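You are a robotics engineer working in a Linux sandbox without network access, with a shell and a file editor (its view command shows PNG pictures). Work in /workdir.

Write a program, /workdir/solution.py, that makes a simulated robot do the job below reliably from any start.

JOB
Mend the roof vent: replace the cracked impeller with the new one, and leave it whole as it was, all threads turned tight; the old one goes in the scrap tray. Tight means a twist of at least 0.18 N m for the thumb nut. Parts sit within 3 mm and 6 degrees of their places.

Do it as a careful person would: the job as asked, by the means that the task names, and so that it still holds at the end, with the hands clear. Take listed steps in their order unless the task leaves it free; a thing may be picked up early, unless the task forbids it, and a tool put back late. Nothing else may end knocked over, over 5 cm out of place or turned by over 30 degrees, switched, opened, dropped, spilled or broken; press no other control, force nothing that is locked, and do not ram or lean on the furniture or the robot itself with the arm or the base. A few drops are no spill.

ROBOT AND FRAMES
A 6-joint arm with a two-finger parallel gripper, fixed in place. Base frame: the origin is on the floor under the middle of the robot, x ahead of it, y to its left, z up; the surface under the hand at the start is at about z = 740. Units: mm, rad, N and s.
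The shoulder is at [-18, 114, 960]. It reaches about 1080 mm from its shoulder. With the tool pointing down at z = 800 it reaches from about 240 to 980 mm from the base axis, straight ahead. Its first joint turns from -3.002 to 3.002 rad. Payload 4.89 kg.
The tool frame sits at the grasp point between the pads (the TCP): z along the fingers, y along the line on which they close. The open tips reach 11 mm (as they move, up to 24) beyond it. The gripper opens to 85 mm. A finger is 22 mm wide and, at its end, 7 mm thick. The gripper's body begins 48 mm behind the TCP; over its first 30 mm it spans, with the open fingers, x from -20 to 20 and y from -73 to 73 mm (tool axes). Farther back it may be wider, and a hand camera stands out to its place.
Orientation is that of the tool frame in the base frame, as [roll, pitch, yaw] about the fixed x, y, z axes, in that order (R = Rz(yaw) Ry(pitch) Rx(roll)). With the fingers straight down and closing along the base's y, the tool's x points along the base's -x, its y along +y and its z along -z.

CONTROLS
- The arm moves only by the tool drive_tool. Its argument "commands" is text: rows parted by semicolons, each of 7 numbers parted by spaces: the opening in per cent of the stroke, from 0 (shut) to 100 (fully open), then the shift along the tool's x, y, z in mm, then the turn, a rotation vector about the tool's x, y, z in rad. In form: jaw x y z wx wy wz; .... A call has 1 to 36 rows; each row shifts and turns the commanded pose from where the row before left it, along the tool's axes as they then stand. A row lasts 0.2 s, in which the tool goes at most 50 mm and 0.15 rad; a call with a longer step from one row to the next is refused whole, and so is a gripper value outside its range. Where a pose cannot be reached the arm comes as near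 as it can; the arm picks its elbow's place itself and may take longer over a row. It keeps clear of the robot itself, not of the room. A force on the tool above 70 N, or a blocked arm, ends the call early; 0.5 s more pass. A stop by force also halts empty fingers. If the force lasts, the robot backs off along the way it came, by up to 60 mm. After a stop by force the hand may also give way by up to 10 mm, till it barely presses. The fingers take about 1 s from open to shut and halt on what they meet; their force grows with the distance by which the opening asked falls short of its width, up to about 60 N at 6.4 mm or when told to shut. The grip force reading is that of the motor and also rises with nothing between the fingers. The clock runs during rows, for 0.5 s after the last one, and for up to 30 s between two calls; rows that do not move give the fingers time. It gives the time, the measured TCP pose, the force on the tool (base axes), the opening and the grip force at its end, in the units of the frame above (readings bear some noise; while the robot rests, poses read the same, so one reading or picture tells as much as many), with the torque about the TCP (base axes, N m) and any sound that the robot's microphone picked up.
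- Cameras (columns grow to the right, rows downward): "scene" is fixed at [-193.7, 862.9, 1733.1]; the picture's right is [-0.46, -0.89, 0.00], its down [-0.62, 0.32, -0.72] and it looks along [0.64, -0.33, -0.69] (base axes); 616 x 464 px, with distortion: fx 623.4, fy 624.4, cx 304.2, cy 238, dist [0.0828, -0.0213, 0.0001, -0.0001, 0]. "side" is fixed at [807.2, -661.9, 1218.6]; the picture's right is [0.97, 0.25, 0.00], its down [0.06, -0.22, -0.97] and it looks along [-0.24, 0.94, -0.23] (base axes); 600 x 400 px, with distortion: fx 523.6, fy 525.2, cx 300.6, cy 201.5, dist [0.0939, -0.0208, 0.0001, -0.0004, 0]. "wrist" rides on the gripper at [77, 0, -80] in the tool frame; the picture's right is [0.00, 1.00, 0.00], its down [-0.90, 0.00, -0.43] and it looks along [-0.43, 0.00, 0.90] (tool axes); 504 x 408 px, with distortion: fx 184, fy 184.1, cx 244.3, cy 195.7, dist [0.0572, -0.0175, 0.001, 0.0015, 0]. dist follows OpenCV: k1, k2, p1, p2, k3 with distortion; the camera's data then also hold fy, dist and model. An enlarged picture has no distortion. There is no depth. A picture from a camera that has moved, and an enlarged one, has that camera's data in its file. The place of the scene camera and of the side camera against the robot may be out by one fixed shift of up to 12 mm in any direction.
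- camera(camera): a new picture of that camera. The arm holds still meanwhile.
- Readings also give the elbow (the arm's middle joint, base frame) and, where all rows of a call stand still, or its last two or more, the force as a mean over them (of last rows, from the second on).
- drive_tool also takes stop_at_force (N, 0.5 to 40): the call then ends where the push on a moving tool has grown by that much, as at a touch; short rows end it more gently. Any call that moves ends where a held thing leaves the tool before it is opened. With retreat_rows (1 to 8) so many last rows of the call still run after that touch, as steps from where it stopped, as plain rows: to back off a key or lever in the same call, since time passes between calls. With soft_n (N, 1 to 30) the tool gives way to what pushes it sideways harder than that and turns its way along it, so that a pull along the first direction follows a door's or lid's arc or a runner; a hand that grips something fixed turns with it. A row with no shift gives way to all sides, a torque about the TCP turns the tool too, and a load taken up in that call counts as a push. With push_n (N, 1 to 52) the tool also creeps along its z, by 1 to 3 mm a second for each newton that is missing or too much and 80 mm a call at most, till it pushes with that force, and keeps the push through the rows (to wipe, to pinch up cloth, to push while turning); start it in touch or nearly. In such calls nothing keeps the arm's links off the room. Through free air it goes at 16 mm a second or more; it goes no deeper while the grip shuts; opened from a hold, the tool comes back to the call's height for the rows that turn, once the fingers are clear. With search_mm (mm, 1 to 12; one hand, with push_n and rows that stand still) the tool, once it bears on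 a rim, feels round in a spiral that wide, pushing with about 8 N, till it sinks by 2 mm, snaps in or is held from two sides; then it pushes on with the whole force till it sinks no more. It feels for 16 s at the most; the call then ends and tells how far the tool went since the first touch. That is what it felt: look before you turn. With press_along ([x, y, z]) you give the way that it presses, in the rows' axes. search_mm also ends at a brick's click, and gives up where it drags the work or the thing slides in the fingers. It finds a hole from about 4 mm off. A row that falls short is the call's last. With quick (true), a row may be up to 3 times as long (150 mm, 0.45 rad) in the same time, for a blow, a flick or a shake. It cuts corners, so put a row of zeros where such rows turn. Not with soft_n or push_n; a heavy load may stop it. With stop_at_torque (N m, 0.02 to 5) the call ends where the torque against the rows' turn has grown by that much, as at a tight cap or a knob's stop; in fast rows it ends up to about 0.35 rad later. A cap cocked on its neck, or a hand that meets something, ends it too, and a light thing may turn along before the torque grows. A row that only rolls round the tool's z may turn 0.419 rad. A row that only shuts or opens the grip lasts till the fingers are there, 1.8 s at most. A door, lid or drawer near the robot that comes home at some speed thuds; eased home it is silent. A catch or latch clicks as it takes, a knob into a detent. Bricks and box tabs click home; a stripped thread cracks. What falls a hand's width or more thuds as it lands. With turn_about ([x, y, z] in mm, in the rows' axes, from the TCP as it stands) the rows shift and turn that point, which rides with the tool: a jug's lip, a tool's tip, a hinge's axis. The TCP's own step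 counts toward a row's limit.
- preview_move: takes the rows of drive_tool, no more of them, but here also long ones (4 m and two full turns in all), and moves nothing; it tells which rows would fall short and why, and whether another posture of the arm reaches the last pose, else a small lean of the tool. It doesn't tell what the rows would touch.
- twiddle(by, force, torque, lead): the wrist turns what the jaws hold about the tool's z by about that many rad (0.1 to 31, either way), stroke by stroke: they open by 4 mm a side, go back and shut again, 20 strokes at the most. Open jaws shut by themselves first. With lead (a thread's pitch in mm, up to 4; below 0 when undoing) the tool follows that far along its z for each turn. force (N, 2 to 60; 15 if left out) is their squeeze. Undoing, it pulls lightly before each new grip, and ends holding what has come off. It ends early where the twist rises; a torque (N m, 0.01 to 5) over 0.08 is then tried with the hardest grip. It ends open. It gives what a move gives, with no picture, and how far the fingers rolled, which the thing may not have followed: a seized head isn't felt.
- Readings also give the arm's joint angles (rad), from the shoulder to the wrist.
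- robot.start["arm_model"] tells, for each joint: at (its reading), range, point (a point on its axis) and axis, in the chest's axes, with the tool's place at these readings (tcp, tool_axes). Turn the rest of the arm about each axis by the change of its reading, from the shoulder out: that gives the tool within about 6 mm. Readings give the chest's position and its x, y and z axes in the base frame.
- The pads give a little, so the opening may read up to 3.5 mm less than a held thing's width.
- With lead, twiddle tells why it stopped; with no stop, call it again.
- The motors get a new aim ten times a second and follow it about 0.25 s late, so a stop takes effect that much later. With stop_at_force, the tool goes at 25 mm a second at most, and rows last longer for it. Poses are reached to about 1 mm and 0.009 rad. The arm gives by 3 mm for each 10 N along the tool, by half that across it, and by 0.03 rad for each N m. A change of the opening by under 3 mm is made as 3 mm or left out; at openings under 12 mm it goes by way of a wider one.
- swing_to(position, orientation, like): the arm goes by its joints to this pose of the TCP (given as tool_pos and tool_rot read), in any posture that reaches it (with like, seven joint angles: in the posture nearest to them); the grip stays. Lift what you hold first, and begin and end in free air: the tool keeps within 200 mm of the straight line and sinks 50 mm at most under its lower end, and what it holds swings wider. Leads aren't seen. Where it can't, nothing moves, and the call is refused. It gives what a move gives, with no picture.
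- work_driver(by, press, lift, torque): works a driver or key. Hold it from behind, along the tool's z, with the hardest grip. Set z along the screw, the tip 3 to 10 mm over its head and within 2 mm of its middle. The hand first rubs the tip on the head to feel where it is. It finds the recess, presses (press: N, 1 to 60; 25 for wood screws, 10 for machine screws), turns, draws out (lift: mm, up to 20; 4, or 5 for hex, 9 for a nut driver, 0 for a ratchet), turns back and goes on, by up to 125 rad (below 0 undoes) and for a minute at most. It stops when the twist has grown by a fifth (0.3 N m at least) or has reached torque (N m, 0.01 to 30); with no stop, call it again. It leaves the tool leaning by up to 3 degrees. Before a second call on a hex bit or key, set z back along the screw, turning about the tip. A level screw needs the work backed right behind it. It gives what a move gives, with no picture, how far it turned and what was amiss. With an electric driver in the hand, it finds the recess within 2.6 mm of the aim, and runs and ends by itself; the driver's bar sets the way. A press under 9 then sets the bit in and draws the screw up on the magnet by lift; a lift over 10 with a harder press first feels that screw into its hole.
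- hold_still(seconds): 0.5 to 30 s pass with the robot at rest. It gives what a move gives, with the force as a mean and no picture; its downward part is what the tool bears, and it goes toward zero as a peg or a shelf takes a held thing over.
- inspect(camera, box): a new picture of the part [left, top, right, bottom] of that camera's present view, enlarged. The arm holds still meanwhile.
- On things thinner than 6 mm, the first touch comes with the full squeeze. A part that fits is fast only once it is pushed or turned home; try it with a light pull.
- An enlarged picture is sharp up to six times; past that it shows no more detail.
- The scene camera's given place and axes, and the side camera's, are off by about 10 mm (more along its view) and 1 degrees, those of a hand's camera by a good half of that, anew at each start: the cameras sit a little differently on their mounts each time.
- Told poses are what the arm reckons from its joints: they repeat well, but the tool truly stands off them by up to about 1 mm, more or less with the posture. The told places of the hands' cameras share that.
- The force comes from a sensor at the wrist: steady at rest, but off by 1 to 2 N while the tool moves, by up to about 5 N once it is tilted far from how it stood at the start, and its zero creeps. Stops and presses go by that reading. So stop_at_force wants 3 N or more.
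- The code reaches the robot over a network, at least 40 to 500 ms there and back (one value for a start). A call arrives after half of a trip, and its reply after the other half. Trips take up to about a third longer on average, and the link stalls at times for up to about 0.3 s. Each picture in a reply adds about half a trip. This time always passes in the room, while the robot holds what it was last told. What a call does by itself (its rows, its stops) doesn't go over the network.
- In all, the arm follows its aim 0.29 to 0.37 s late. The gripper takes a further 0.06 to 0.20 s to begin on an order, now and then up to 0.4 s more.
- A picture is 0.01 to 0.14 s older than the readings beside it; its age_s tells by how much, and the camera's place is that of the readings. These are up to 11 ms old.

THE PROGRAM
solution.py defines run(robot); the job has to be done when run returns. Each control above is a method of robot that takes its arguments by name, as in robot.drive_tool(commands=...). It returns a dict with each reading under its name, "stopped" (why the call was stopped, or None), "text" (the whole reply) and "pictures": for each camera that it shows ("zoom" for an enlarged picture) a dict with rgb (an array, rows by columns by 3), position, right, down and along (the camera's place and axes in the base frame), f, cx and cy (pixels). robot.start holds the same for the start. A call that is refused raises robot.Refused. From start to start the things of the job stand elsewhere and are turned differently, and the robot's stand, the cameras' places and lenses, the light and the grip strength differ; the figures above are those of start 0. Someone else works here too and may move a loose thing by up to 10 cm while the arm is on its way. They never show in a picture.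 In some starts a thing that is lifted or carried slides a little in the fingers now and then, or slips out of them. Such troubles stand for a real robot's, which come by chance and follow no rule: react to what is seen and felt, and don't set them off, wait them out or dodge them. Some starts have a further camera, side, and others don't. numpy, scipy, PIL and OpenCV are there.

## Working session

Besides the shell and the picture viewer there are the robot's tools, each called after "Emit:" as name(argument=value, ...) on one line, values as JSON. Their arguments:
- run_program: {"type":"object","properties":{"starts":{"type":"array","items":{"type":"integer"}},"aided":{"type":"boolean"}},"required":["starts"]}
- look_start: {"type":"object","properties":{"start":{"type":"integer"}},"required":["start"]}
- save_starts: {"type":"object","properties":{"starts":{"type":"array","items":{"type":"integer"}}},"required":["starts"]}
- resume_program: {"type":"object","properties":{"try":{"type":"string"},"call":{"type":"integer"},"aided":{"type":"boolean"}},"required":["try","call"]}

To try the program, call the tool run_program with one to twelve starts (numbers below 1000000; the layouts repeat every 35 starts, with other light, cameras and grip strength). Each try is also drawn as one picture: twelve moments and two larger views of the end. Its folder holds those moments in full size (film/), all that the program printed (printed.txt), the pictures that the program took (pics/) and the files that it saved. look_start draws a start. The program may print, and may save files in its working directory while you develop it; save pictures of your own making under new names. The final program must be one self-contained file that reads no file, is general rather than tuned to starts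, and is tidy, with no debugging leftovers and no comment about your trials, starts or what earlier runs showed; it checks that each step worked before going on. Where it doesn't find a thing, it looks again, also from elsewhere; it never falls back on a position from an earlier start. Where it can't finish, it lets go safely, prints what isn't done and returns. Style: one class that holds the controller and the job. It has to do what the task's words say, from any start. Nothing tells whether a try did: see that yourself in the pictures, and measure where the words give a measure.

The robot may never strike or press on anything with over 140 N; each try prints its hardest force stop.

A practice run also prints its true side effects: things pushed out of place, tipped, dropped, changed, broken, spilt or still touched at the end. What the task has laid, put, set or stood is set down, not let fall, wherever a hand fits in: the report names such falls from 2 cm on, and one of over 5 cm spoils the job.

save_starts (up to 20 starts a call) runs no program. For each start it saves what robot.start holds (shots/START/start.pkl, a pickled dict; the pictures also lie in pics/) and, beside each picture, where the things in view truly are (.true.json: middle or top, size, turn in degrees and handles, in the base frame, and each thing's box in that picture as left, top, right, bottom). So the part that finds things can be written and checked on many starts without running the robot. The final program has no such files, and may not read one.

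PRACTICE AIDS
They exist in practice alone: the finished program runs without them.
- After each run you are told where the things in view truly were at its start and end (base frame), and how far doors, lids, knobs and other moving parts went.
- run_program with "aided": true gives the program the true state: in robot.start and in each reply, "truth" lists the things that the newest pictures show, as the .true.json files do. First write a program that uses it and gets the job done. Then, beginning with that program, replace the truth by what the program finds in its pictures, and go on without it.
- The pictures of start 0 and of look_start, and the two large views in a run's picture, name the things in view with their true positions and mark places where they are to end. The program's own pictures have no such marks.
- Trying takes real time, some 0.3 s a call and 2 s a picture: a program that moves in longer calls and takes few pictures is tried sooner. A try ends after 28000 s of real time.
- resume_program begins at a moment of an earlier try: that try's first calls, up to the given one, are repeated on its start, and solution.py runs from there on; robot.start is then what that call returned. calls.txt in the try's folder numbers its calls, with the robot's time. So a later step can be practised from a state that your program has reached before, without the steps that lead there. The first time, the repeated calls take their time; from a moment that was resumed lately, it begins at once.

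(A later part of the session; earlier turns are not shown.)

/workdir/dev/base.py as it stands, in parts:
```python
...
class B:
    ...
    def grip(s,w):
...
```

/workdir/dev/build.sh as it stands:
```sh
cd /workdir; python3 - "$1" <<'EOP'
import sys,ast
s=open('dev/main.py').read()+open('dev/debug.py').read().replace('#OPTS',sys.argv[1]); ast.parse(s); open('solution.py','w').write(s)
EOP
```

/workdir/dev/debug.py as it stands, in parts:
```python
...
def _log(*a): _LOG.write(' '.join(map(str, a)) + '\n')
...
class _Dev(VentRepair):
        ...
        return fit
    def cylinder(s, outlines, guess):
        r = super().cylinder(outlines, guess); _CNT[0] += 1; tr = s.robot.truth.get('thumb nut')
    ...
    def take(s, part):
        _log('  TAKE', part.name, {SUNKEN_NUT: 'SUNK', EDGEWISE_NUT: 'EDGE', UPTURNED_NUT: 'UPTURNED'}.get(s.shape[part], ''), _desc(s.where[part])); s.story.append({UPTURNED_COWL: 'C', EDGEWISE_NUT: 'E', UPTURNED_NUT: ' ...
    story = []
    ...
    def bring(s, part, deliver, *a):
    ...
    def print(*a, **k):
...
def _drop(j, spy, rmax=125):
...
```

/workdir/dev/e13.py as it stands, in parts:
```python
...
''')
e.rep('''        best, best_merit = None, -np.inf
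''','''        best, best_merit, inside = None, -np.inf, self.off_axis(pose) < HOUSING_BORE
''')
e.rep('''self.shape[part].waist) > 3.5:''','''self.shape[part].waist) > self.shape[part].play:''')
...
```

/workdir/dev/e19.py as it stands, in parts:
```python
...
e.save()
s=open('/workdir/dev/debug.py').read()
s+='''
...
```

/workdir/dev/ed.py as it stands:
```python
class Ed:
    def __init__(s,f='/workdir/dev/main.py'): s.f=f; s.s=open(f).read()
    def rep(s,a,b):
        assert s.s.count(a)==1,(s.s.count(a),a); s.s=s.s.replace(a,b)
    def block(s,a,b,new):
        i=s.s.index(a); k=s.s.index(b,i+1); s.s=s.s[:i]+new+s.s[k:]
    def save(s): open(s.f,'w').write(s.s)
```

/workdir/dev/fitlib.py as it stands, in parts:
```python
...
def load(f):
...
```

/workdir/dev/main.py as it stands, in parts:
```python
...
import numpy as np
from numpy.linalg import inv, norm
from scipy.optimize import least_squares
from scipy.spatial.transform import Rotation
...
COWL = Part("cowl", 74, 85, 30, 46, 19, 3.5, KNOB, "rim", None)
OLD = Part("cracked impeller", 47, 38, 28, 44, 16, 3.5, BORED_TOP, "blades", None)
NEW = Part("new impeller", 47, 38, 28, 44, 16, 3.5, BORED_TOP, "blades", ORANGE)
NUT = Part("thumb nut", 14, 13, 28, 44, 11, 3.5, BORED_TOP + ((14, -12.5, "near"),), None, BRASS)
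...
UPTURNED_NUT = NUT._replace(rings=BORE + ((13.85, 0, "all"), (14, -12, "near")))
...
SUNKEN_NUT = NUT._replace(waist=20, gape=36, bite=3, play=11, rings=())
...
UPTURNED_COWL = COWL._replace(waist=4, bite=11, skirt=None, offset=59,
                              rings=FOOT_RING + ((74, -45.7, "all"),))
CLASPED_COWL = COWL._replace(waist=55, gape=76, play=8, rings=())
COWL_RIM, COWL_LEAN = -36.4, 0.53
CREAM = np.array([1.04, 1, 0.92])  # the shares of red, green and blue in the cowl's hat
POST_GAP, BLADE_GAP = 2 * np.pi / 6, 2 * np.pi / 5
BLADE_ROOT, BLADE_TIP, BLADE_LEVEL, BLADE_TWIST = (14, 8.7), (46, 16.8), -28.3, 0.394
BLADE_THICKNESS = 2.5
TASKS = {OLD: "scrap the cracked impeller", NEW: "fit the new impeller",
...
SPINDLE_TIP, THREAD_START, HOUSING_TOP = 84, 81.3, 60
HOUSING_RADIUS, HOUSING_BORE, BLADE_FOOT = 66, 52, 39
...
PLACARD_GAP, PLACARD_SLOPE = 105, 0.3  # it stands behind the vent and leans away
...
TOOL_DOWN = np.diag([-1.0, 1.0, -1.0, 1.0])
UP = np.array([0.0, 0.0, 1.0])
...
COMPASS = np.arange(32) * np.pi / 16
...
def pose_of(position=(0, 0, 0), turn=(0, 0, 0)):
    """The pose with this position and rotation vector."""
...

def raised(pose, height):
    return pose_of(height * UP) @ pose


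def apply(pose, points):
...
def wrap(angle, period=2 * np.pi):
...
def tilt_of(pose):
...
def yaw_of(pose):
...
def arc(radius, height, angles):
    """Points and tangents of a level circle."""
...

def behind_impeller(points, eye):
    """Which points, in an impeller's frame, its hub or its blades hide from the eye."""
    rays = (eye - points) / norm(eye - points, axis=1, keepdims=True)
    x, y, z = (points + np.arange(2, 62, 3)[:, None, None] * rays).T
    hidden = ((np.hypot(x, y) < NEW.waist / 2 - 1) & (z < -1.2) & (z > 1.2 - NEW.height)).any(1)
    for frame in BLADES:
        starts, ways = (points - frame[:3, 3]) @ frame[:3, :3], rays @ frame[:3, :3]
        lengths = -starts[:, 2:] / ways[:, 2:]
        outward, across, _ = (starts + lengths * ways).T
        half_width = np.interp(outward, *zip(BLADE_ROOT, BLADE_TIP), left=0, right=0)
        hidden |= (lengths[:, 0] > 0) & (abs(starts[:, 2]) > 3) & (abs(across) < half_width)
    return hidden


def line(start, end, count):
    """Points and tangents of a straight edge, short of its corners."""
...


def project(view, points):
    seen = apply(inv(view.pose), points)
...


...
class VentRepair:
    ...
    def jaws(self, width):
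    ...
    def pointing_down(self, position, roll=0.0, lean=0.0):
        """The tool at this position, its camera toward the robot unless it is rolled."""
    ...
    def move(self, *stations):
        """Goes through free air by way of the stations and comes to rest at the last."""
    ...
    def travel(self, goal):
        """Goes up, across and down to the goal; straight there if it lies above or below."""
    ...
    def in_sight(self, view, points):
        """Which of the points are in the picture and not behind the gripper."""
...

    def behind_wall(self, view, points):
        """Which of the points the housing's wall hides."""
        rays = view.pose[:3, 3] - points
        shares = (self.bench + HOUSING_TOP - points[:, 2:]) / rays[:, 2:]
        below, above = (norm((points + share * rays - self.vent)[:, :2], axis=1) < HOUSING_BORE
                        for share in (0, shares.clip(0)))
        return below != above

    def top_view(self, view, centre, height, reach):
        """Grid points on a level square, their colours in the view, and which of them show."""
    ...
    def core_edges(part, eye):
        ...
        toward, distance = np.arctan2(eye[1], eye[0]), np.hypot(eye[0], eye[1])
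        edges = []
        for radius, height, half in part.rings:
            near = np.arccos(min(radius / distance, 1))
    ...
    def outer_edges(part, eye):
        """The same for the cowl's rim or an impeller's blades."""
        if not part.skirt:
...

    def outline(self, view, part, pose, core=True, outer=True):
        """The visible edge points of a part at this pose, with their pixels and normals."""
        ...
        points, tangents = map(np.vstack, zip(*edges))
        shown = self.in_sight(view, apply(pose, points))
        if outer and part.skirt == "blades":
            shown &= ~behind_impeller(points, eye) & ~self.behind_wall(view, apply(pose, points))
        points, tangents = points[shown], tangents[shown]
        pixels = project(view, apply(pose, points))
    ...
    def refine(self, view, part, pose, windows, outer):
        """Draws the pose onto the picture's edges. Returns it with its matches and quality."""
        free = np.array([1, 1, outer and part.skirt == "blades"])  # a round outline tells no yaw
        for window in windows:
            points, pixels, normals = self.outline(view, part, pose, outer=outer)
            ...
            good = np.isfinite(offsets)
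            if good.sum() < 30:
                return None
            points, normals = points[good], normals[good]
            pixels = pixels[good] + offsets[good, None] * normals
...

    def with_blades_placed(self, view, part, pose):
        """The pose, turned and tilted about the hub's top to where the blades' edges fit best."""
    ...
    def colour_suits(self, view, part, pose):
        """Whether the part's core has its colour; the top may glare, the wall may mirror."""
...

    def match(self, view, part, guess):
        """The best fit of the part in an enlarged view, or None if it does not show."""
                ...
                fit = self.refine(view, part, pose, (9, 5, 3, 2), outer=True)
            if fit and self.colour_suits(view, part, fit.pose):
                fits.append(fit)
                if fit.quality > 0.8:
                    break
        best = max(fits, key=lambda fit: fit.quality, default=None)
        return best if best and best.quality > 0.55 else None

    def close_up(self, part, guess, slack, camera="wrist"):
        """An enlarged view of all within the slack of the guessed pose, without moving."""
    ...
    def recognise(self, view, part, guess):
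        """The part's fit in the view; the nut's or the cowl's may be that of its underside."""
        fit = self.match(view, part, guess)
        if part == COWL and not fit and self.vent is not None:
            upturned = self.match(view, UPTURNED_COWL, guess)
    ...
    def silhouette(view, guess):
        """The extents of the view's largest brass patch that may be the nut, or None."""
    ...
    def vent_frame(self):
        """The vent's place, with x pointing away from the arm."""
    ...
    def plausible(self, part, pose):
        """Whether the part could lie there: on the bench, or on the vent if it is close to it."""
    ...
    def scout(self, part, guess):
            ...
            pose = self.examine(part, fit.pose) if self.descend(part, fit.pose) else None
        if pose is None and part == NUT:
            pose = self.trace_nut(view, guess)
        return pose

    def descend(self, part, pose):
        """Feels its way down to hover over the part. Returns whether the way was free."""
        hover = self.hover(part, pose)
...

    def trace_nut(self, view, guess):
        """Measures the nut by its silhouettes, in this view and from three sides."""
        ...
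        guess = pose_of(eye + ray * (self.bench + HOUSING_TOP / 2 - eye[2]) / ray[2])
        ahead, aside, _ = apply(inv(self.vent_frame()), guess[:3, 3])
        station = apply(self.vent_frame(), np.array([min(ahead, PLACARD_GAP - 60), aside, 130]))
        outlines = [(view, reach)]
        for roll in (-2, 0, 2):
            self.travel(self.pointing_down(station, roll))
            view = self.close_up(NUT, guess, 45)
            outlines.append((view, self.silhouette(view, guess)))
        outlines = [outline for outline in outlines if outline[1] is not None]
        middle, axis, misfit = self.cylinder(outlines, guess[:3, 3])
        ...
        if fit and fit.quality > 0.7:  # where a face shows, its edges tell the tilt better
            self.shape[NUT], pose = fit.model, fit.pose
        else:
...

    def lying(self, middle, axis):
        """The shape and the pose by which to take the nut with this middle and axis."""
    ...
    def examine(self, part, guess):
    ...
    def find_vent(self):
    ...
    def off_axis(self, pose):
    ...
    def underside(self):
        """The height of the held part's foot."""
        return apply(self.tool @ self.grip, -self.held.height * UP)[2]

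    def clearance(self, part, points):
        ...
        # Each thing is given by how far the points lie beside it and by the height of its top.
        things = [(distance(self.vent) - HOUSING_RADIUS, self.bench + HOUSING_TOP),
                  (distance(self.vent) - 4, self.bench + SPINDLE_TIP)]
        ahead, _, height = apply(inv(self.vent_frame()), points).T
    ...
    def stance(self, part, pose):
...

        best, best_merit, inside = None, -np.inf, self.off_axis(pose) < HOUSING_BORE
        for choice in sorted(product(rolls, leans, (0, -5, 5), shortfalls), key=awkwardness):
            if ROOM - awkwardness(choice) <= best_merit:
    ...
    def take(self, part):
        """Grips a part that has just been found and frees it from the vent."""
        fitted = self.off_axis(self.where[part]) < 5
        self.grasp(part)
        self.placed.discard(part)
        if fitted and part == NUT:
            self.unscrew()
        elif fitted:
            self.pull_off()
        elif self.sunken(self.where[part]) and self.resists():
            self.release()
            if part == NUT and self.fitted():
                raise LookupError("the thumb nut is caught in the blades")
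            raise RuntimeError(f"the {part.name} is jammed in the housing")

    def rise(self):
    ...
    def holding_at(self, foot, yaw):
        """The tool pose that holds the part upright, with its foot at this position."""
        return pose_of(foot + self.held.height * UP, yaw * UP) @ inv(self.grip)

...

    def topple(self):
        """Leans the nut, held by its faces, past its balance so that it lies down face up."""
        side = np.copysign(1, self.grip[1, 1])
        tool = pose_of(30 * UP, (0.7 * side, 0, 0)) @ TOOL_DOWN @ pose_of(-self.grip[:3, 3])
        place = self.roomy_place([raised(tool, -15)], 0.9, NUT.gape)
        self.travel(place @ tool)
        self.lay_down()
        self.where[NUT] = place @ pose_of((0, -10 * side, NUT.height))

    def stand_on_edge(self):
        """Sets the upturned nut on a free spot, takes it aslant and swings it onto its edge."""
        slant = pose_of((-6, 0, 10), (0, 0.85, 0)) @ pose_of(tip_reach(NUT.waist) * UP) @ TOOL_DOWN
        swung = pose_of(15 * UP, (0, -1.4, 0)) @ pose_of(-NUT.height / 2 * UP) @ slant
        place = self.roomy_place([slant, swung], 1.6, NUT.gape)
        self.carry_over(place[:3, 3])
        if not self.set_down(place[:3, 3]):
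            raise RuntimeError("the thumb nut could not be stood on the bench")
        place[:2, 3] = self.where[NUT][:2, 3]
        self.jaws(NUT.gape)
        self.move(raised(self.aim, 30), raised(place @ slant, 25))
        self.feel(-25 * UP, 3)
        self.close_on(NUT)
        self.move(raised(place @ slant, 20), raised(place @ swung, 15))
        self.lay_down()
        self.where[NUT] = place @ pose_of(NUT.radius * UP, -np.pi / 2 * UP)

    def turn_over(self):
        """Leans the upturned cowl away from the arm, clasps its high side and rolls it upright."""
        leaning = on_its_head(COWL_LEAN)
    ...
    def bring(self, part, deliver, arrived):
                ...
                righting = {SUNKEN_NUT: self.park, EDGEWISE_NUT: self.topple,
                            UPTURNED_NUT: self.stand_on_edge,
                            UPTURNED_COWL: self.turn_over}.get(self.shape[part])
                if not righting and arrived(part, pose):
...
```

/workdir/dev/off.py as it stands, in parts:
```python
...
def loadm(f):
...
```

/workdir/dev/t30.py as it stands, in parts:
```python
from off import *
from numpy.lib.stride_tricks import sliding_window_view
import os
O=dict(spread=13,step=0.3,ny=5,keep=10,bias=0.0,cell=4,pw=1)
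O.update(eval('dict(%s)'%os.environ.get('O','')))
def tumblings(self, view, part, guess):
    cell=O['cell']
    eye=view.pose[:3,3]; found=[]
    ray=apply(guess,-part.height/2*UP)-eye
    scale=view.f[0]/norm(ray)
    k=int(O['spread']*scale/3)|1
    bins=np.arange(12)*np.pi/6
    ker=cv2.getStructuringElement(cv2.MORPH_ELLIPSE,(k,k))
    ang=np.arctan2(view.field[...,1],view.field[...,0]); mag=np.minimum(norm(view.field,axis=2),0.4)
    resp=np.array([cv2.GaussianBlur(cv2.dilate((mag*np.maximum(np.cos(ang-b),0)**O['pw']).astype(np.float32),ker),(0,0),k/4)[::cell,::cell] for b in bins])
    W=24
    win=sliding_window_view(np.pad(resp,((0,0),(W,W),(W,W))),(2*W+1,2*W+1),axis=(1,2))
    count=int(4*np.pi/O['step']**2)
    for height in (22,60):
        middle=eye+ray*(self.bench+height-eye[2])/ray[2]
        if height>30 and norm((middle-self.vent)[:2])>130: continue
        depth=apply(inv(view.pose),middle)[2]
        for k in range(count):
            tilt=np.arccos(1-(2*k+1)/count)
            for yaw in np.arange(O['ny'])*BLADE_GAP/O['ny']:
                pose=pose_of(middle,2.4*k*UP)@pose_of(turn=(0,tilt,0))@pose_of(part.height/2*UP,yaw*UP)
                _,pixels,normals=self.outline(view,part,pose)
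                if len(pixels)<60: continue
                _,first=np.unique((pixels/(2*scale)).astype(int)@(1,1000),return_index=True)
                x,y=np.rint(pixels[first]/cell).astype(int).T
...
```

```bash
cd /workdir/dev; cp main_v14.py main.py; cat > e30.py <<'E'
from ed import Ed
e=Ed()
e.rep('''from numpy.linalg import inv, norm
''','''from numpy.lib.stride_tricks import sliding_window_view
from numpy.linalg import inv, norm
''')
e.rep('''COWL_RIM, COWL_LEAN = -36.4, 0.53
''','''# A tumbled impeller is taken by the stub under its blades or, on its edge, by a blade's tip.
UPTURNED_IMPELLER = NEW._replace(bite=4, play=4.5, rings=())
EDGEWISE_IMPELLER = NEW._replace(height=92, waist=2.1, gape=22, bite=15, play=1.8, rings=())
COWL_RIM, COWL_LEAN = -36.4, 0.53
''')
e.rep('''BLADE_ROOT, BLADE_TIP, BLADE_LEVEL, BLADE_TWIST = (14, 8.7), (46, 16.8), -28.3, 0.394
''','''BLADE_ROOT, BLADE_TIP, BLADE_LEVEL, BLADE_TWIST = (14, 8.5), (45.7, 16.6), -28.6, 0.45
''')
e.rep('''def project(view, points):''','''def project(view, points):''')
e.rep('''def raised(pose, height):''','''# In an impeller's frame: its blades, with x outward, and the frames by which it is taken.
FIFTHS = [pose_of(turn=number * BLADE_GAP * UP) for number in range(5)]
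BLADES = [fifth @ pose_of(BLADE_LEVEL * UP, (BLADE_TWIST, 0, 0)) for fifth in FIFTHS]
TIPS = [blade @ pose_of((BLADE_TIP[0], 0, 0), [2 * np.pi / 27 ** 0.5] * 3) for blade in BLADES]
STUBS = [fifth @ pose_of(-NEW.height * UP, (np.pi, 0, 0)) for fifth in FIFTHS]


def raised(pose, height):''')
e.rep('''def line(start, end, count):''','''def behind_impeller(points, eye):
    """Which points, in an impeller's frame, its hub or its blades hide from the eye."""
    rays = (eye - points) / norm(eye - points, axis=1, keepdims=True)
    x, y, z = (points + np.arange(2, 62, 3)[:, None, None] * rays).T
    hidden = ((np.hypot(x, y) < NEW.waist / 2 - 1) & (z < -1.2) & (z > 1.2 - NEW.height)).any(1)
    for blade in BLADES:
        starts, ways = (points - blade[:3, 3]) @ blade[:3, :3], rays @ blade[:3, :3]
        lengths = -starts[:, 2:] / ways[:, 2:]
        outward, across, _ = (starts + lengths * ways).T
        half_width = np.interp(outward, *zip(BLADE_ROOT, BLADE_TIP), left=0, right=0)
        hidden |= (lengths[:, 0] > 0) & (abs(starts[:, 2]) > 2) & (abs(across) < half_width)
    return hidden


def line(start, end, count):''')
e.rep('''"""The same for the cowl's rim or an impeller's blades."""''','''"""The same for the cowl's rim, or for an impeller's blades and underside."""''')
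e.block('''        edges = []
        for angle in np.arange(5)''','''    def outline(self''','''        edges = [arc(4.9, -part.height, COMPASS[::2]), arc(13.9, -part.height, COMPASS)]
        edges = edges if eye[2] < -part.height else []
        for blade in BLADES:
            sight = (eye - blade[:3, 3]) @ blade[:3, :3]
            for start, end in zip(corners, corners[1:]):
                (x, y, _), (u, v, w) = end - start, sight - start
                outermost = np.copysign(EDGEWISE_IMPELLER.waist / 2, (x * v - y * u) * w)
                edges.append(line(*apply(blade, np.array([start, end]) + outermost * UP), 8))
        return edges

''')
e.rep('''        shown = self.in_sight(view, apply(pose, points))
        points, tangents = points[shown]''','''        shown = self.in_sight(view, apply(pose, points))
        if outer and part.skirt == "blades":
            shown &= ~behind_impeller(points, eye) & ~self.behind_wall(view, apply(pose, points))
        points, tangents = points[shown]''')
e.rep('''    def top_view(self''','''    def behind_wall(self, view, points):
        """Which of the points the housing's wall hides."""
        rays = view.pose[:3, 3] - points
        shares = (self.bench + HOUSING_TOP - points[:, 2:]) / rays[:, 2:]
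        below, above = (norm((points + share * rays - self.vent)[:, :2], axis=1) < HOUSING_BORE
                        for share in (0, shares.clip(0)))
        return below != above

    def top_view(self''')
e.rep('''    def with_blades_placed(self''','''    def tumblings(self, view, part, guess):
        """The likeliest poses of an impeller near the guess, whichever way up it lies."""
        eye = view.pose[:3, 3]
        ray = apply(guess, -part.height / 2 * UP) - eye
        # For twelve directions, how much of an edge there is within 2 mm of each fourth pixel.
        size = int(4.3 * view.f[0] / norm(ray)) | 1
        edges = (view.field @ arc(1, 0, np.arange(12) * np.pi / 6)[0][:, :2].T).clip(0, 0.4)
        edges = cv2.blur(cv2.dilate(edges, np.ones((size, size))), (size, size))[::4, ::4]
        edges = np.pad(edges.transpose(2, 0, 1), ((0, 0), (24, 24), (24, 24)))
        windows, found = sliding_window_view(edges, (49, 49), axis=(1, 2)), []
        heights = (21, HOUSING_TOP) if self.off_axis(guess) < 130 else (21,)
        for height, turn in product(heights, Rotation.random(1200, 0).as_rotvec()):
            middle = eye + ray * (self.bench + height - eye[2]) / ray[2]
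            pose = pose_of(middle, turn) @ pose_of(part.height / 2 * UP)
            _, pixels, normals = self.outline(view, part, pose)
            if len(pixels) > 100:
                directions = np.rint(np.arctan2(normals[:, 1], normals[:, 0]) * 12 / np.pi) % 12
                keys = np.unique(np.c_[directions, pixels[:, ::-1] / 4].round().astype(int), axis=0)
                _, score, _, best = cv2.minMaxLoc(windows[tuple(keys.T)].mean(0))
                shift = 4 * np.subtract(best, 24) * norm(middle - eye) / view.f
                found.append((score, pose_of(view.pose[:3, :2] @ shift) @ pose))
        return [pose for _, pose in sorted(found, key=lambda entry: -entry[0])[:10]]

    def with_blades_placed(self''')
e.rep('''            if fit and self.colour_suits(view, part, fit.pose):
                fits.append(fit)
                if fit.quality > 0.8:
                    break
        best = max(fits, key=lambda fit: fit.quality, default=None)
        return best if best and best.quality > 0.55 else None
''','''            fits.append(fit)
            if self.best_of([fit], 0.8):
                break
        return self.best_of(fits)
''')
e.rep('''    def match(self, view, part, guess):''','''    def best_of(self, fits, least=0.55):
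        """The best of the fits that have the right colour and this quality at least, or None."""
        sound = [fit for fit in fits if fit and fit.quality > least
                 and self.colour_suits(fit.view, fit.model, fit.pose)]
        return max(sound, key=lambda fit: fit.quality, default=None)

    def match(self, view, part, guess):''')
e.rep('''        """The part's fit in the view; the nut's or the cowl's may be that of its underside."""
        fit = self.match(view, part, guess)
''','''        """The part's fit in the view, upright or as it may lie after a fall."""
        fit = self.match(view, part, guess)
        if part in (OLD, NEW) and part in self.where and (not fit or part in self.fallen):
            return self.best_of([fit] + [self.refine(view, part, pose, (16, 12, 9, 5, 3, 2), True)
                                         for pose in self.tumblings(view, part, guess)])
''')
e.rep('''        if pose is None and part == NUT:
            pose = self.trace_nut(view, guess)
        return pose
''','''        if pose is None and part == NUT:
            return self.trace_nut(view, guess)
        if pose is None and part != COWL:
            return self.trace_impeller(part, fit.pose if fit else guess)
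        return pose
''')
e.rep('''    def trace_nut(self, view, guess):''','''    def circle(self, part, guess, height):
        """Yields enlarged views of the guess from three sides, keeping off the placard."""
        ahead, aside, _ = apply(inv(self.vent_frame()), guess[:3, 3])
        station = apply(self.vent_frame(), np.array([min(ahead, PLACARD_GAP - 60), aside, height]))
        for roll in (-2, 0, 2):
            self.travel(self.pointing_down(station, roll))
            yield self.close_up(part, guess, 45 if part == NUT else 30)

    def close_in(self, part, shape, pose):
        """Comes down over a traced part and returns its pose, if the way is free."""
        self.shape[part] = shape
        self.jaws(shape.gape)
        if not self.descend(part, pose):
            return None
        exact = self.examine(part, pose) if shape.rings else None
        return pose if exact is None else exact

    def trace_impeller(self, part, guess):
        """Measures an impeller, however it lies, in the best of three views."""
        fits = [self.recognise(view, part, guess) for view in self.circle(part, guess, 170)]
        fit = self.best_of([fit for fit in fits if fit and self.plausible(
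            part, pose_of(apply(fit.pose, -part.height / 2 * UP)))])
        if not fit:
            return None
        if tilt_of(fit.pose) < 0.8:
            return self.close_in(part, part, fit.pose)
        if tilt_of(fit.pose) > 2.3:
            return self.close_in(part, UPTURNED_IMPELLER, fit.pose @ STUBS[0])
        return self.close_in(part, EDGEWISE_IMPELLER, min(fit.pose @ TIPS, key=tilt_of))

    def trace_nut(self, view, guess):''')
e.block('''        ahead, aside, _ = apply(inv(self.vent_frame()), guess[:3, 3])
        station = apply(self.vent_frame(), np.array([min(ahead, PLACARD_GAP - 60), aside, 130]))''','''        outlines = [outline for outline''','''        outlines = [(view, reach)]
        for view in self.circle(NUT, guess, 130):
            outlines.append((view, self.silhouette(view, guess)))
''')
e.block('''            self.shape[NUT], pose = fit.model, fit.pose''','''    def lying(''','''            return self.close_in(NUT, fit.model, fit.pose)
        return self.close_in(NUT, *self.lying(middle, axis))

''')
e.rep("-self.held.height * UP)[2]","-self.shape[self.held].height * UP)[2]")
e.rep("        return pose_of(foot + self.held.height * UP, yaw * UP)","        return pose_of(foot + self.shape[self.held].height * UP, yaw * UP)")
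e.rep('''        things = [(distance(self.vent) - HOUSING_RADIUS, self.bench + HOUSING_TOP),
                  (distance(self.vent) - 4, self.bench + SPINDLE_TIP)]''','''        off_axis = distance(self.vent)
        wall = np.maximum(off_axis - HOUSING_RADIUS, HOUSING_BORE - off_axis)
        things = [(wall, self.bench + HOUSING_TOP), (off_axis - 4, self.bench + SPINDLE_TIP)]''')
e.rep('''        best, best_merit, inside = None, -np.inf, self.off_axis(pose) < HOUSING_BORE
''','''        best, best_merit = None, -np.inf
        inside = self.off_axis(pose) < (HOUSING_BORE if part == NUT else 5)
''')
e.rep('''        elif fitted:
            self.pull_off()
        elif self.sunken(self.where[part]) and self.resists():
            self.release()
            if part == NUT and self.fitted():
                raise LookupError("the thumb nut is caught in the blades")
            raise RuntimeError(f"the {part.name} is jammed in the housing")
''','''        elif part != NUT and self.off_axis(self.where[part]) < HOUSING_BORE:
            self.pull_off()
        elif self.sunken(self.where[part]) and self.resists():
            self.release()
            if self.fitted():
                raise LookupError("the thumb nut is caught in the blades")
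            raise RuntimeError("the thumb nut is jammed in the housing")
''')
e.rep('''        fitted = self.off_axis(self.where[part]) < 5
        self.grasp(part)
        self.placed.discard(part)
        if fitted and part == NUT:''','''        self.grasp(part)
        self.placed.discard(part)
        if part == NUT and self.off_axis(self.where[part]) < 5:''')
e.block('''    def topple(self):''','''    def stand_on_edge''','''    def topple(self):
        """Leans a part that is held on its edge past its balance, so that it lies down face up."""
        part, side = self.held, np.copysign(1, self.grip[1, 1])
        height = 20 + self.shape[part].height * np.cos(0.7)
        tool = pose_of(height * UP, (0.7 * side, 0, 0)) @ TOOL_DOWN @ pose_of(-self.grip[:3, 3])
        place = self.roomy_place([raised(tool, -15)], 0.9, part.gape)
        self.travel(place @ tool)
        self.lay_down()
        self.where[part] = place @ pose_of((0, -10 * side if part == NUT else 0, part.height))

    def lean_over(self):
        """Leans the upturned impeller on two blades, then takes its highest one and topples it."""
        part = self.held
        leaning = (pose_of(9 * UP, np.pi / 2 * UP) @ pose_of(turn=(0, -2.42, 0))
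                   @ pose_of(turn=-0.26 * UP))
        by_stub = min(leaning @ STUBS @ inv(self.grip),
                      key=lambda tool: abs(yaw_of(tool @ TOOL_DOWN)))
        by_tip = leaning @ TIPS[0] @ pose_of(8 * UP) @ TOOL_DOWN
        place = self.roomy_place([by_stub, by_tip], 0.9, part.gape)
        self.travel(raised(place @ by_stub, 15))
        self.lay_down()
        self.shape[part], self.where[part] = EDGEWISE_IMPELLER, place @ leaning @ TIPS[0]
        self.jaws(EDGEWISE_IMPELLER.gape)
        self.move(raised(self.aim, 40), self.hover(part, self.where[part]))
        self.grasp(part)
        self.topple()

''')
e.rep('''                            UPTURNED_NUT: self.stand_on_edge,
''','''                            UPTURNED_NUT: self.stand_on_edge, EDGEWISE_IMPELLER: self.topple,
                            UPTURNED_IMPELLER: self.lean_over,
''')
e.save()
E
python3 e30.py; cat > t34.py <<'E'
from off import *
def one(f):
    j,v,part,d=loadm(f); t=d['truth']; rng=np.random.default_rng(2)
    j.where={part:d['guess']}; j.fallen={part}
    guess=pose_of(np.array(t['centre'])+19*UP+rng.normal(0,8,3))
    t0=time.process_time(); b=j.recognise(v,part,guess)
    err=b and apply(b.pose,-19*UP)-t['centre']
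    good=b and norm(err)<7 and abs(np.degrees(tilt_of(b.pose))-t['tilt']%1000)<5
    return f"{f[-11:-4]} true {t['tilt']%1000} "+(f"got {np.degrees(tilt_of(b.pose)):.0f} q {b.quality:.2f} err {err.round(0)}" if b else 'None')+f" cpu {time.process_time()-t0:.1f}",bool(good),b and b.quality
if __name__=='__main__':
    from multiprocessing import Pool
    r=Pool(2).map(one,sorted(glob.glob('/workdir/runs/061_start*/uC[012].pkl')))
    for t,g,q in r:
        if not g or q<0.7: print(g,t)
    print(sum(x[1] for x in r),len(r))
E
OMP_NUM_THREADS=1 python3 t34.py
```

```text
True 284/uC2 true 97 got 97 q 0.57 err [0. 2. 1.] cpu 8.0
True 286/uC2 true 92 got 92 q 0.68 err [-0. -0.  4.] cpu 7.8
True 287/uC0 true 97 got 97 q 0.65 err [-1. -0. -1.] cpu 7.9
33 33
```

```bash
cd /workdir/dev; cat > t35.py <<'E'
from off import *
import random
def one(f):
    j,v,part,d=loadm(f)
    if d['q']:
        b=j.match(v,part,d['guess'])
        if not b: return ('lost',f,d['q'])
        dp=b.pose[:3,3]-d['pose'][:3,3]; da=np.degrees(np.arccos(min(1,b.pose[:3,2]@d['pose'][:3,2])))
        return ('ok',f,d['q'],b.quality,*dp,da,np.degrees(wrap(yaw_of(b.pose)-yaw_of(d['pose']),BLADE_GAP)),bool(j.held))
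    j.where={part:d['guess']}; b=j.recognise(v,part,d['guess']); t=d['truth']
    return ('neg',f,b and round(b.quality,2),b and (apply(b.pose,-19*UP)-j.vent).round(),b and round(np.degrees(tilt_of(b.pose))),t and ((t['centre']-j.vent).round(),t['tilt']))
if __name__=='__main__':
    fs=sorted(glob.glob('/workdir/runs/061_start*/m*.pkl')+glob.glob('/workdir/runs/05*_start*/m*.pkl')); random.seed(2); random.shuffle(fs); pos=[];neg=[]
    for f in fs:
        d=pickle.load(open(f,'rb'))
        if 'impeller' in d['part']: (pos if d['q'] else neg).append(f)
    from multiprocessing import Pool
    r=Pool(2).map(one,pos[:260]+neg[:60])
    ok=[x for x in r if x[0]=='ok']; a=np.array([x[2:] for x in ok],float)
    for h in (0,1):
        b=a[a[:,-1]==h]; print('held',h,len(b),'mean',b.mean(0),'std',b.std(0))
    for x in ok:
        if norm(x[4:7])>2 or x[7]>3: print(x[1][-24:],np.array(x[2:]))
    for x in r:
        if x[0]=='lost' or x[0]=='neg' and x[2]: print(x[0],x[1][-24:],*x[2:])
E
OMP_NUM_THREADS=1 python3 t35.py
```

```text
held 0 165 mean [ 0.81  0.83 -0.14 -0.13  0.29  0.18  0.18  0.  ] std [0.08 0.07 1.24 1.44 1.66 0.17 1.45 0.  ]
held 1 93 mean [ 0.84  0.85 -0.04 -0.02  0.1   0.18 -0.01  1.  ] std [0.08 0.08 0.11 0.1  0.18 0.14 0.25 0.  ]
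ns/061_start282/m050.pkl [ 0.57  0.62 -3.52 -4.64  4.91  0.21  6.81  0.  ]
ns/061_start282/m063.pkl [ 0.68  0.68  0.21 -1.56  1.82  0.17  2.46  0.  ]
ns/061_start282/m051.pkl [ 0.76  0.79  1.    0.63 -1.68  0.48 -0.62  0.  ]
ns/056_start266/m024.pkl [ 0.85  0.86  0.25  1.92 -1.67  0.35 -0.23  0.  ]
ns/061_start282/m035.pkl [ 0.57  0.62 -7.   -7.98  9.06  0.2   2.76  0.  ]
ns/061_start282/m078.pkl [  0.56   0.7  -13.75 -15.7   17.86   0.57  16.75   0.  ]
lost ns/061_start282/m052.pkl 0.5979381443298969
lost ns/061_start282/m033.pkl 0.569377990430622
neg ns/061_start282/m039.pkl 0.64 [ 35. -32. 105.] 41 (array([-17., -28.,  67.]), 26)
neg ns/061_start282/m087.pkl 0.66 [-17. -28.  67.] 26 (array([-17., -28.,  67.]), 26)
neg ns/061_start282/m091.pkl 0.66 [ 7. 22. 94.] 41 (array([-17., -28.,  67.]), 26)
neg ns/051_start257/m035.pkl 0.73 [-228.  232.   38.] 139 None
neg ns/061_start282/m043.pkl 0.67 [-17. -28.  67.] 26 (array([-17., -28.,  67.]), 26)
neg ns/061_start282/m076.pkl 0.57 [-200.  280.   24.] 140 (array([-17., -28.,  67.]), 26)
neg ns/061_start282/m072.pkl 0.66 [ 3. 20. 98.] 41 (array([-17., -28.,  67.]), 26)
neg ns/061_start282/m047.pkl 0.64 [-15. -26.  63.] 26 (array([-17., -28.,  67.]), 26)
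neg ns/051_start257/m038.pkl 0.68 [ 77. -67.  44.] 23 None
neg ns/061_start282/m106.pkl 0.65 [ -45. -120.   84.] 41 (array([-17., -28.,  67.]), 26)
neg ns/061_start285/m022.pkl 0.59 [ 74. -15.  21.] 81 (array([ 10., -30.,  68.]), 33)
neg ns/061_start282/m023.pkl 0.65 [ 8. 29. 89.] 40 (array([-17., -28.,  67.]), 26)
```

```bash
cd /workdir/dev; cat > t36.py <<'E'
from off import *
ims=[]
for f in '061_start282/m039 061_start282/m023 061_start282/m106 051_start257/m035 061_start282/m076 051_start257/m038 061_start285/m022 061_start282/m087'.split():
    j,v,part,d=loadm(f'/workdir/runs/{f}.pkl'); j.where={part:d['guess']}; b=j.recognise(v,part,d['guess'])
    print(f,part.name,v.camera,(d['guess'][:3,3]-j.vent).round(),np.degrees(tilt_of(d['guess'])).round(),b and len(b.points))
    ims.append(cv2.resize(draw(j,v,part,b and b.pose,f[4:]+' '+part.name[:3]),(470,380)))
cv2.imwrite('/tmp/m.png',mont(ims,4))
E
OMP_NUM_THREADS=1 python3 t36.py
```

```text
061_start282/m039 cracked impeller wrist [ -9. -24.  84.] 26.0 122
061_start282/m023 cracked impeller wrist [-10. -24.  85.] 26.0 124
061_start282/m106 cracked impeller wrist [-52. -68.  38.] 0.0 87
051_start257/m035 cracked impeller wrist [-244.  200.   38.] 0.0 123
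061_start282/m076 cracked impeller wrist [-160.  312.   38.] 0.0 114
051_start257/m038 cracked impeller wrist [ 72. -62.  61.] 23.0 185
061_start285/m022 cracked impeller wrist [ 61. -69.  38.] 0.0 119
061_start282/m087 cracked impeller wrist [ -9. -24.  84.] 26.0 165
```

View /tmp/m.png

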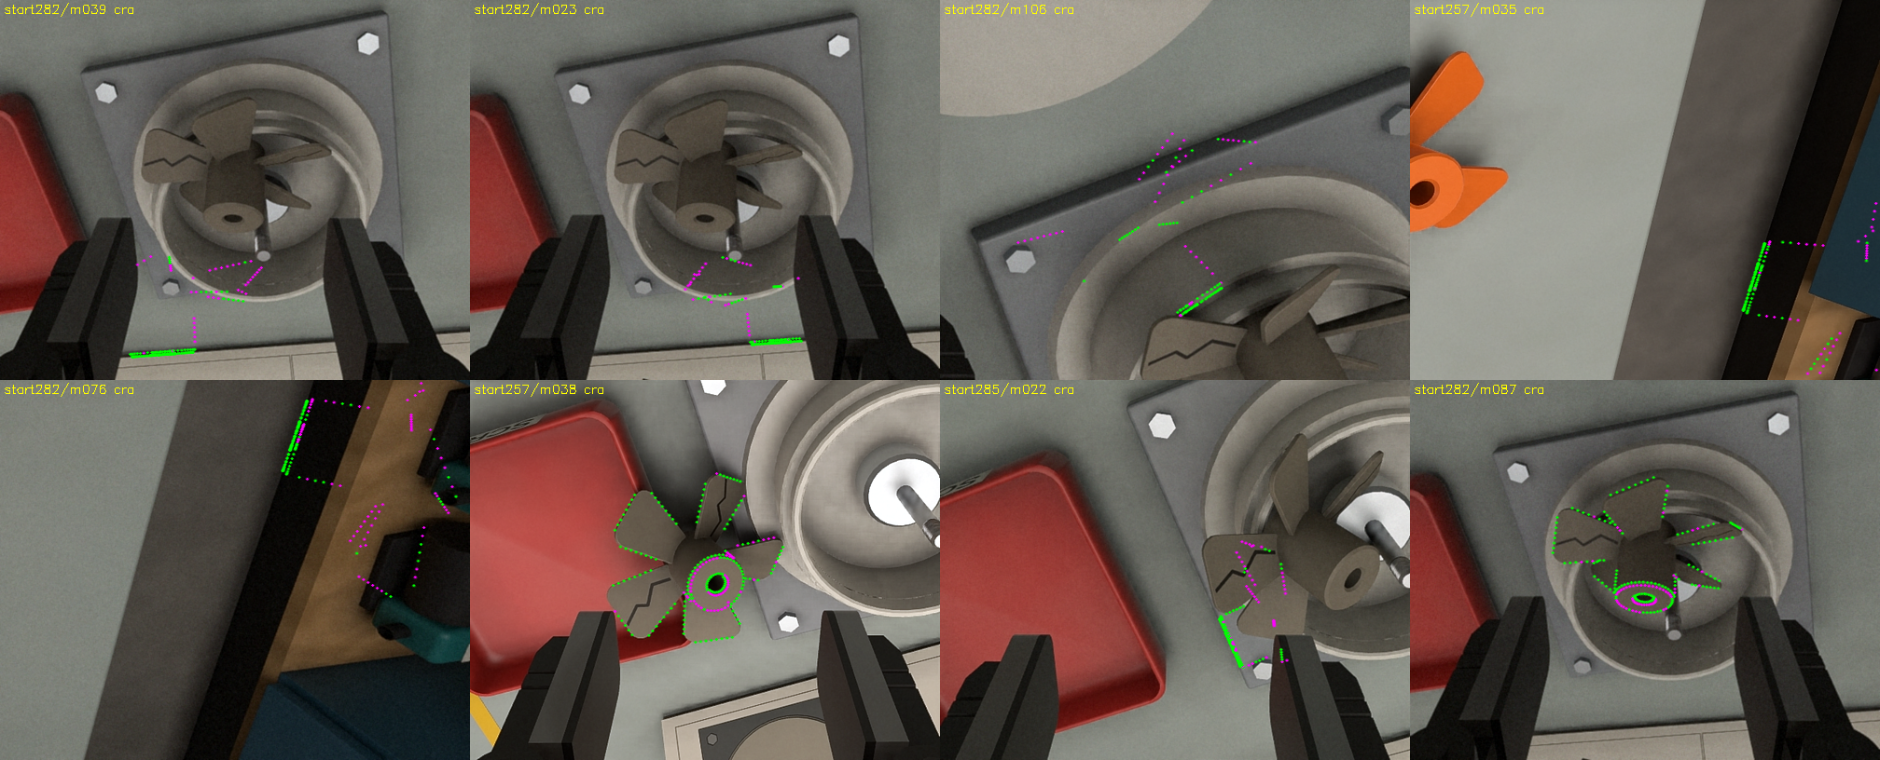

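```bash
cd /workdir/dev; cat > t37.py <<'E'
from off import *
import random
def nb(b): return int((norm(b.points[:,:2],axis=1)>16).sum())
def one(a):
    f,pose=a; j,v,part,d=loadm(f)
    b=j.refine(v,part,d['pose'] if pose is None else pose,(7,4,2),True)
    return (f[-22:],v.camera,bool(j.held),b and round(b.quality,2),b and nb(b))
if __name__=='__main__':
    fs=sorted(glob.glob('/workdir/runs/061_start*/m*.pkl')+glob.glob('/workdir/runs/05*_start*/m*.pkl')); pos=[]
    for f in fs:
        d=pickle.load(open(f,'rb'))
        if 'impeller' in d['part'] and d['q']: pos.append((f,None))
    from multiprocessing import Pool
    p=Pool(2); r=p.map(one,pos); t=p.map(one,pickle.load(open('/tmp/tum.pkl','rb')))
    print(len(r),sorted([x for x in r if x[4]],key=lambda x:x[4])[:22]); print(sorted(x[4] for x in t))
    for f in '061_start282/m039 061_start282/m106 051_start257/m035 061_start282/m076 061_start285/m022'.split():
        j,v,part,d=loadm(f'/workdir/runs/{f}.pkl'); j.where={part:d['guess']}; print(nb(j.recognise(v,part,d['guess'])))
E
OMP_NUM_THREADS=1 python3 t37.py
```

```text
510 [('/061_start282/m083.pkl', 'wrist', False, np.float64(0.38), 13), ('/061_start282/m111.pkl', 'scene', False, np.float64(0.66), 15), ('/061_start282/m063.pkl', 'scene', False, np.float64(0.67), 16), ('/061_start282/m080.pkl', 'wrist', False, np.float64(0.58), 18), ('/061_start282/m035.pkl', 'wrist', False, np.float64(0.54), 19), ('/061_start282/m070.pkl', 'wrist', False, np.float64(0.64), 21), ('/061_start282/m095.pkl', 'wrist', False, np.float64(0.61), 21), ('/061_start282/m050.pkl', 'wrist', False, np.float64(0.62), 22), ('/061_start282/m089.pkl', 'wrist', False, np.float64(0.62), 22), ('/061_start282/m052.pkl', 'wrist', False, np.float64(0.64), 23), ('/061_start282/m098.pkl', 'wrist',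 False, np.float64(0.64), 23), ('/061_start282/m078.pkl', 'wrist', False, np.float64(0.66), 25), ('/061_start282/m033.pkl', 'wrist', False, np.float64(0.63), 26), ('/061_start282/m041.pkl', 'wrist', False, np.float64(0.65), 28), ('/061_start282/m100.pkl', 'wrist', False, np.float64(0.71), 28), ('/061_start282/m031.pkl', 'wrist', False, np.float64(0.6), 30), ('/061_start282/m042.pkl', 'wrist', False, np.float64(0.78), 34), ('/061_start282/m090.pkl', 'wrist', False, np.float64(0.82), 35), ('/059_start275/m043.pkl', 'wrist', True, np.float64(0.82), 51), ('/056_start264/m028.pkl', 'wrist', True, np.float64(0.9), 52), ('/056_start264/m029.pkl', 'wrist', True, np.float64(0.89), 52), ('/061_start278/m037.pkl', 'wrist', True, np.float64(0.87), 52)]
[51, 57, 77, 80, 80, 86, 88, 90, 93, 104, 107, 110, 112, 113, 115, 116, 116, 116, 117, 118, 118, 118, 118, 120, 120, 120, 120, 120, 120, 120]
13
30
10
16
12
```

```bash
cd /workdir/dev; python3 - <<'E'
from ed import Ed
e=Ed()
e.rep('''        free = np.array([1, 1, outer and part.skirt == "blades"])  # a round outline tells no yaw
''','''        bladed = outer and part.skirt == "blades"
        free = np.array([1, 1, bladed])  # a round outline tells no yaw
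''')
e.rep('''            if good.sum() < 30:
                return None
''','''            on_blades = good & (norm(points[:, :2], axis=1) > BLADE_ROOT[0] + 2)
            if good.sum() < 30 or bladed and on_blades.sum() < 42:
                return None
''')
e.rep('''            return self.best_of([fit] + [self.refine(view, part, pose, (16, 12, 9, 5, 3, 2), True)
                                         for pose in self.tumblings(view, part, guess)])
''','''            return self.best_of([fit] + [self.refine(view, part, pose, (16, 12, 9, 5, 3, 2), True)
                                         for pose in [guess] + self.tumblings(view, part, guess)])
''')
e.save()
d=Ed('/workdir/dev/debug.py')
d.rep("{UPTURNED_COWL: 'C', ","{UPTURNED_COWL: 'C', UPTURNED_IMPELLER: 'F', EDGEWISE_IMPELLER: 'B', ")
d.rep("{SUNKEN_NUT: 'SUNK', ","{UPTURNED_IMPELLER: 'STUB', EDGEWISE_IMPELLER: 'TIP', SUNKEN_NUT: 'SUNK', ")
d.rep("    def cylinder(s, outlines","""    def recognise(s, view, part, guess):
        fit = super().recognise(view, part, guess)
        if part in (OLD, NEW): _log('  RECOG', fit and f"q {fit.quality:.2f} mid {apply(fit.pose, -19 * UP) - s.vent} tilt {np.degrees(tilt_of(fit.pose)):.0f}")
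        return fit
    def cylinder(s, outlines""")
d.s+='''
def righted(j, spy):
    global print
    loud = print
    def quiet(*a, **k): _log('PRINT', *a); j.story.append('[' + ' '.join(map(str, a))[13:50] + ']' if 'Setback' in str(a[0]) else '')
    print = quiet
    j.find_vent(); j.bring(COWL, j.park, j.parked); j.bring(NUT, j.park, j.parked)
    part = OLD if spy.rng.random() < 0.5 else NEW
    if part == NEW: j.bring(OLD, j.scrap, j.scrapped)
    out = [part.name[:3]]
    for n in range(MAXDROP):
        j.story.clear(); state = {}
        def sabotage():
            state['t'] = _drop(j, spy); raise StopIteration
        try: j.bring(part, sabotage, lambda *a: False)
        except StopIteration: pass
        except (RuntimeError, LookupError) as e: out.append(''.join(j.story)[:300] + ' FAILED ' + str(e)); break
        t = state['t']
        if not t: out.append('gone'); break
        rel = np.array(t['centre']) - j.vent; out.append(f"{''.join(j.story)[:200]} | r{norm(rel[:2]):.0f}/z{rel[2]:.0f}/{t['tilt']}"); _log('==== DROPPED', out[-1])
    else:
        j.story.clear()
        try: j.bring(part, *((j.scrap, j.scrapped) if part == OLD else (j.fit_impeller, j.secured))); out.append(''.join(j.story)[:200] + ' DONE')
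        except (RuntimeError, LookupError) as e: out.append(''.join(j.story)[:300] + ' FAILED ' + str(e))
    loud(*out)
'''
d.save()
E
OMP_NUM_THREADS=1 python3 t34.py; cd ..; sh dev/build.sh "EXP='righted'; MAXDROP=4"
```

```text
True 284/uC2 true 97 got 97 q 0.57 err [0. 2. 1.] cpu 5.5
True 286/uC2 true 92 got 92 q 0.68 err [-0. -0.  4.] cpu 5.5
True 287/uC0 true 97 got 97 q 0.65 err [-1. -0. -1.] cpu 5.4
33 33
```

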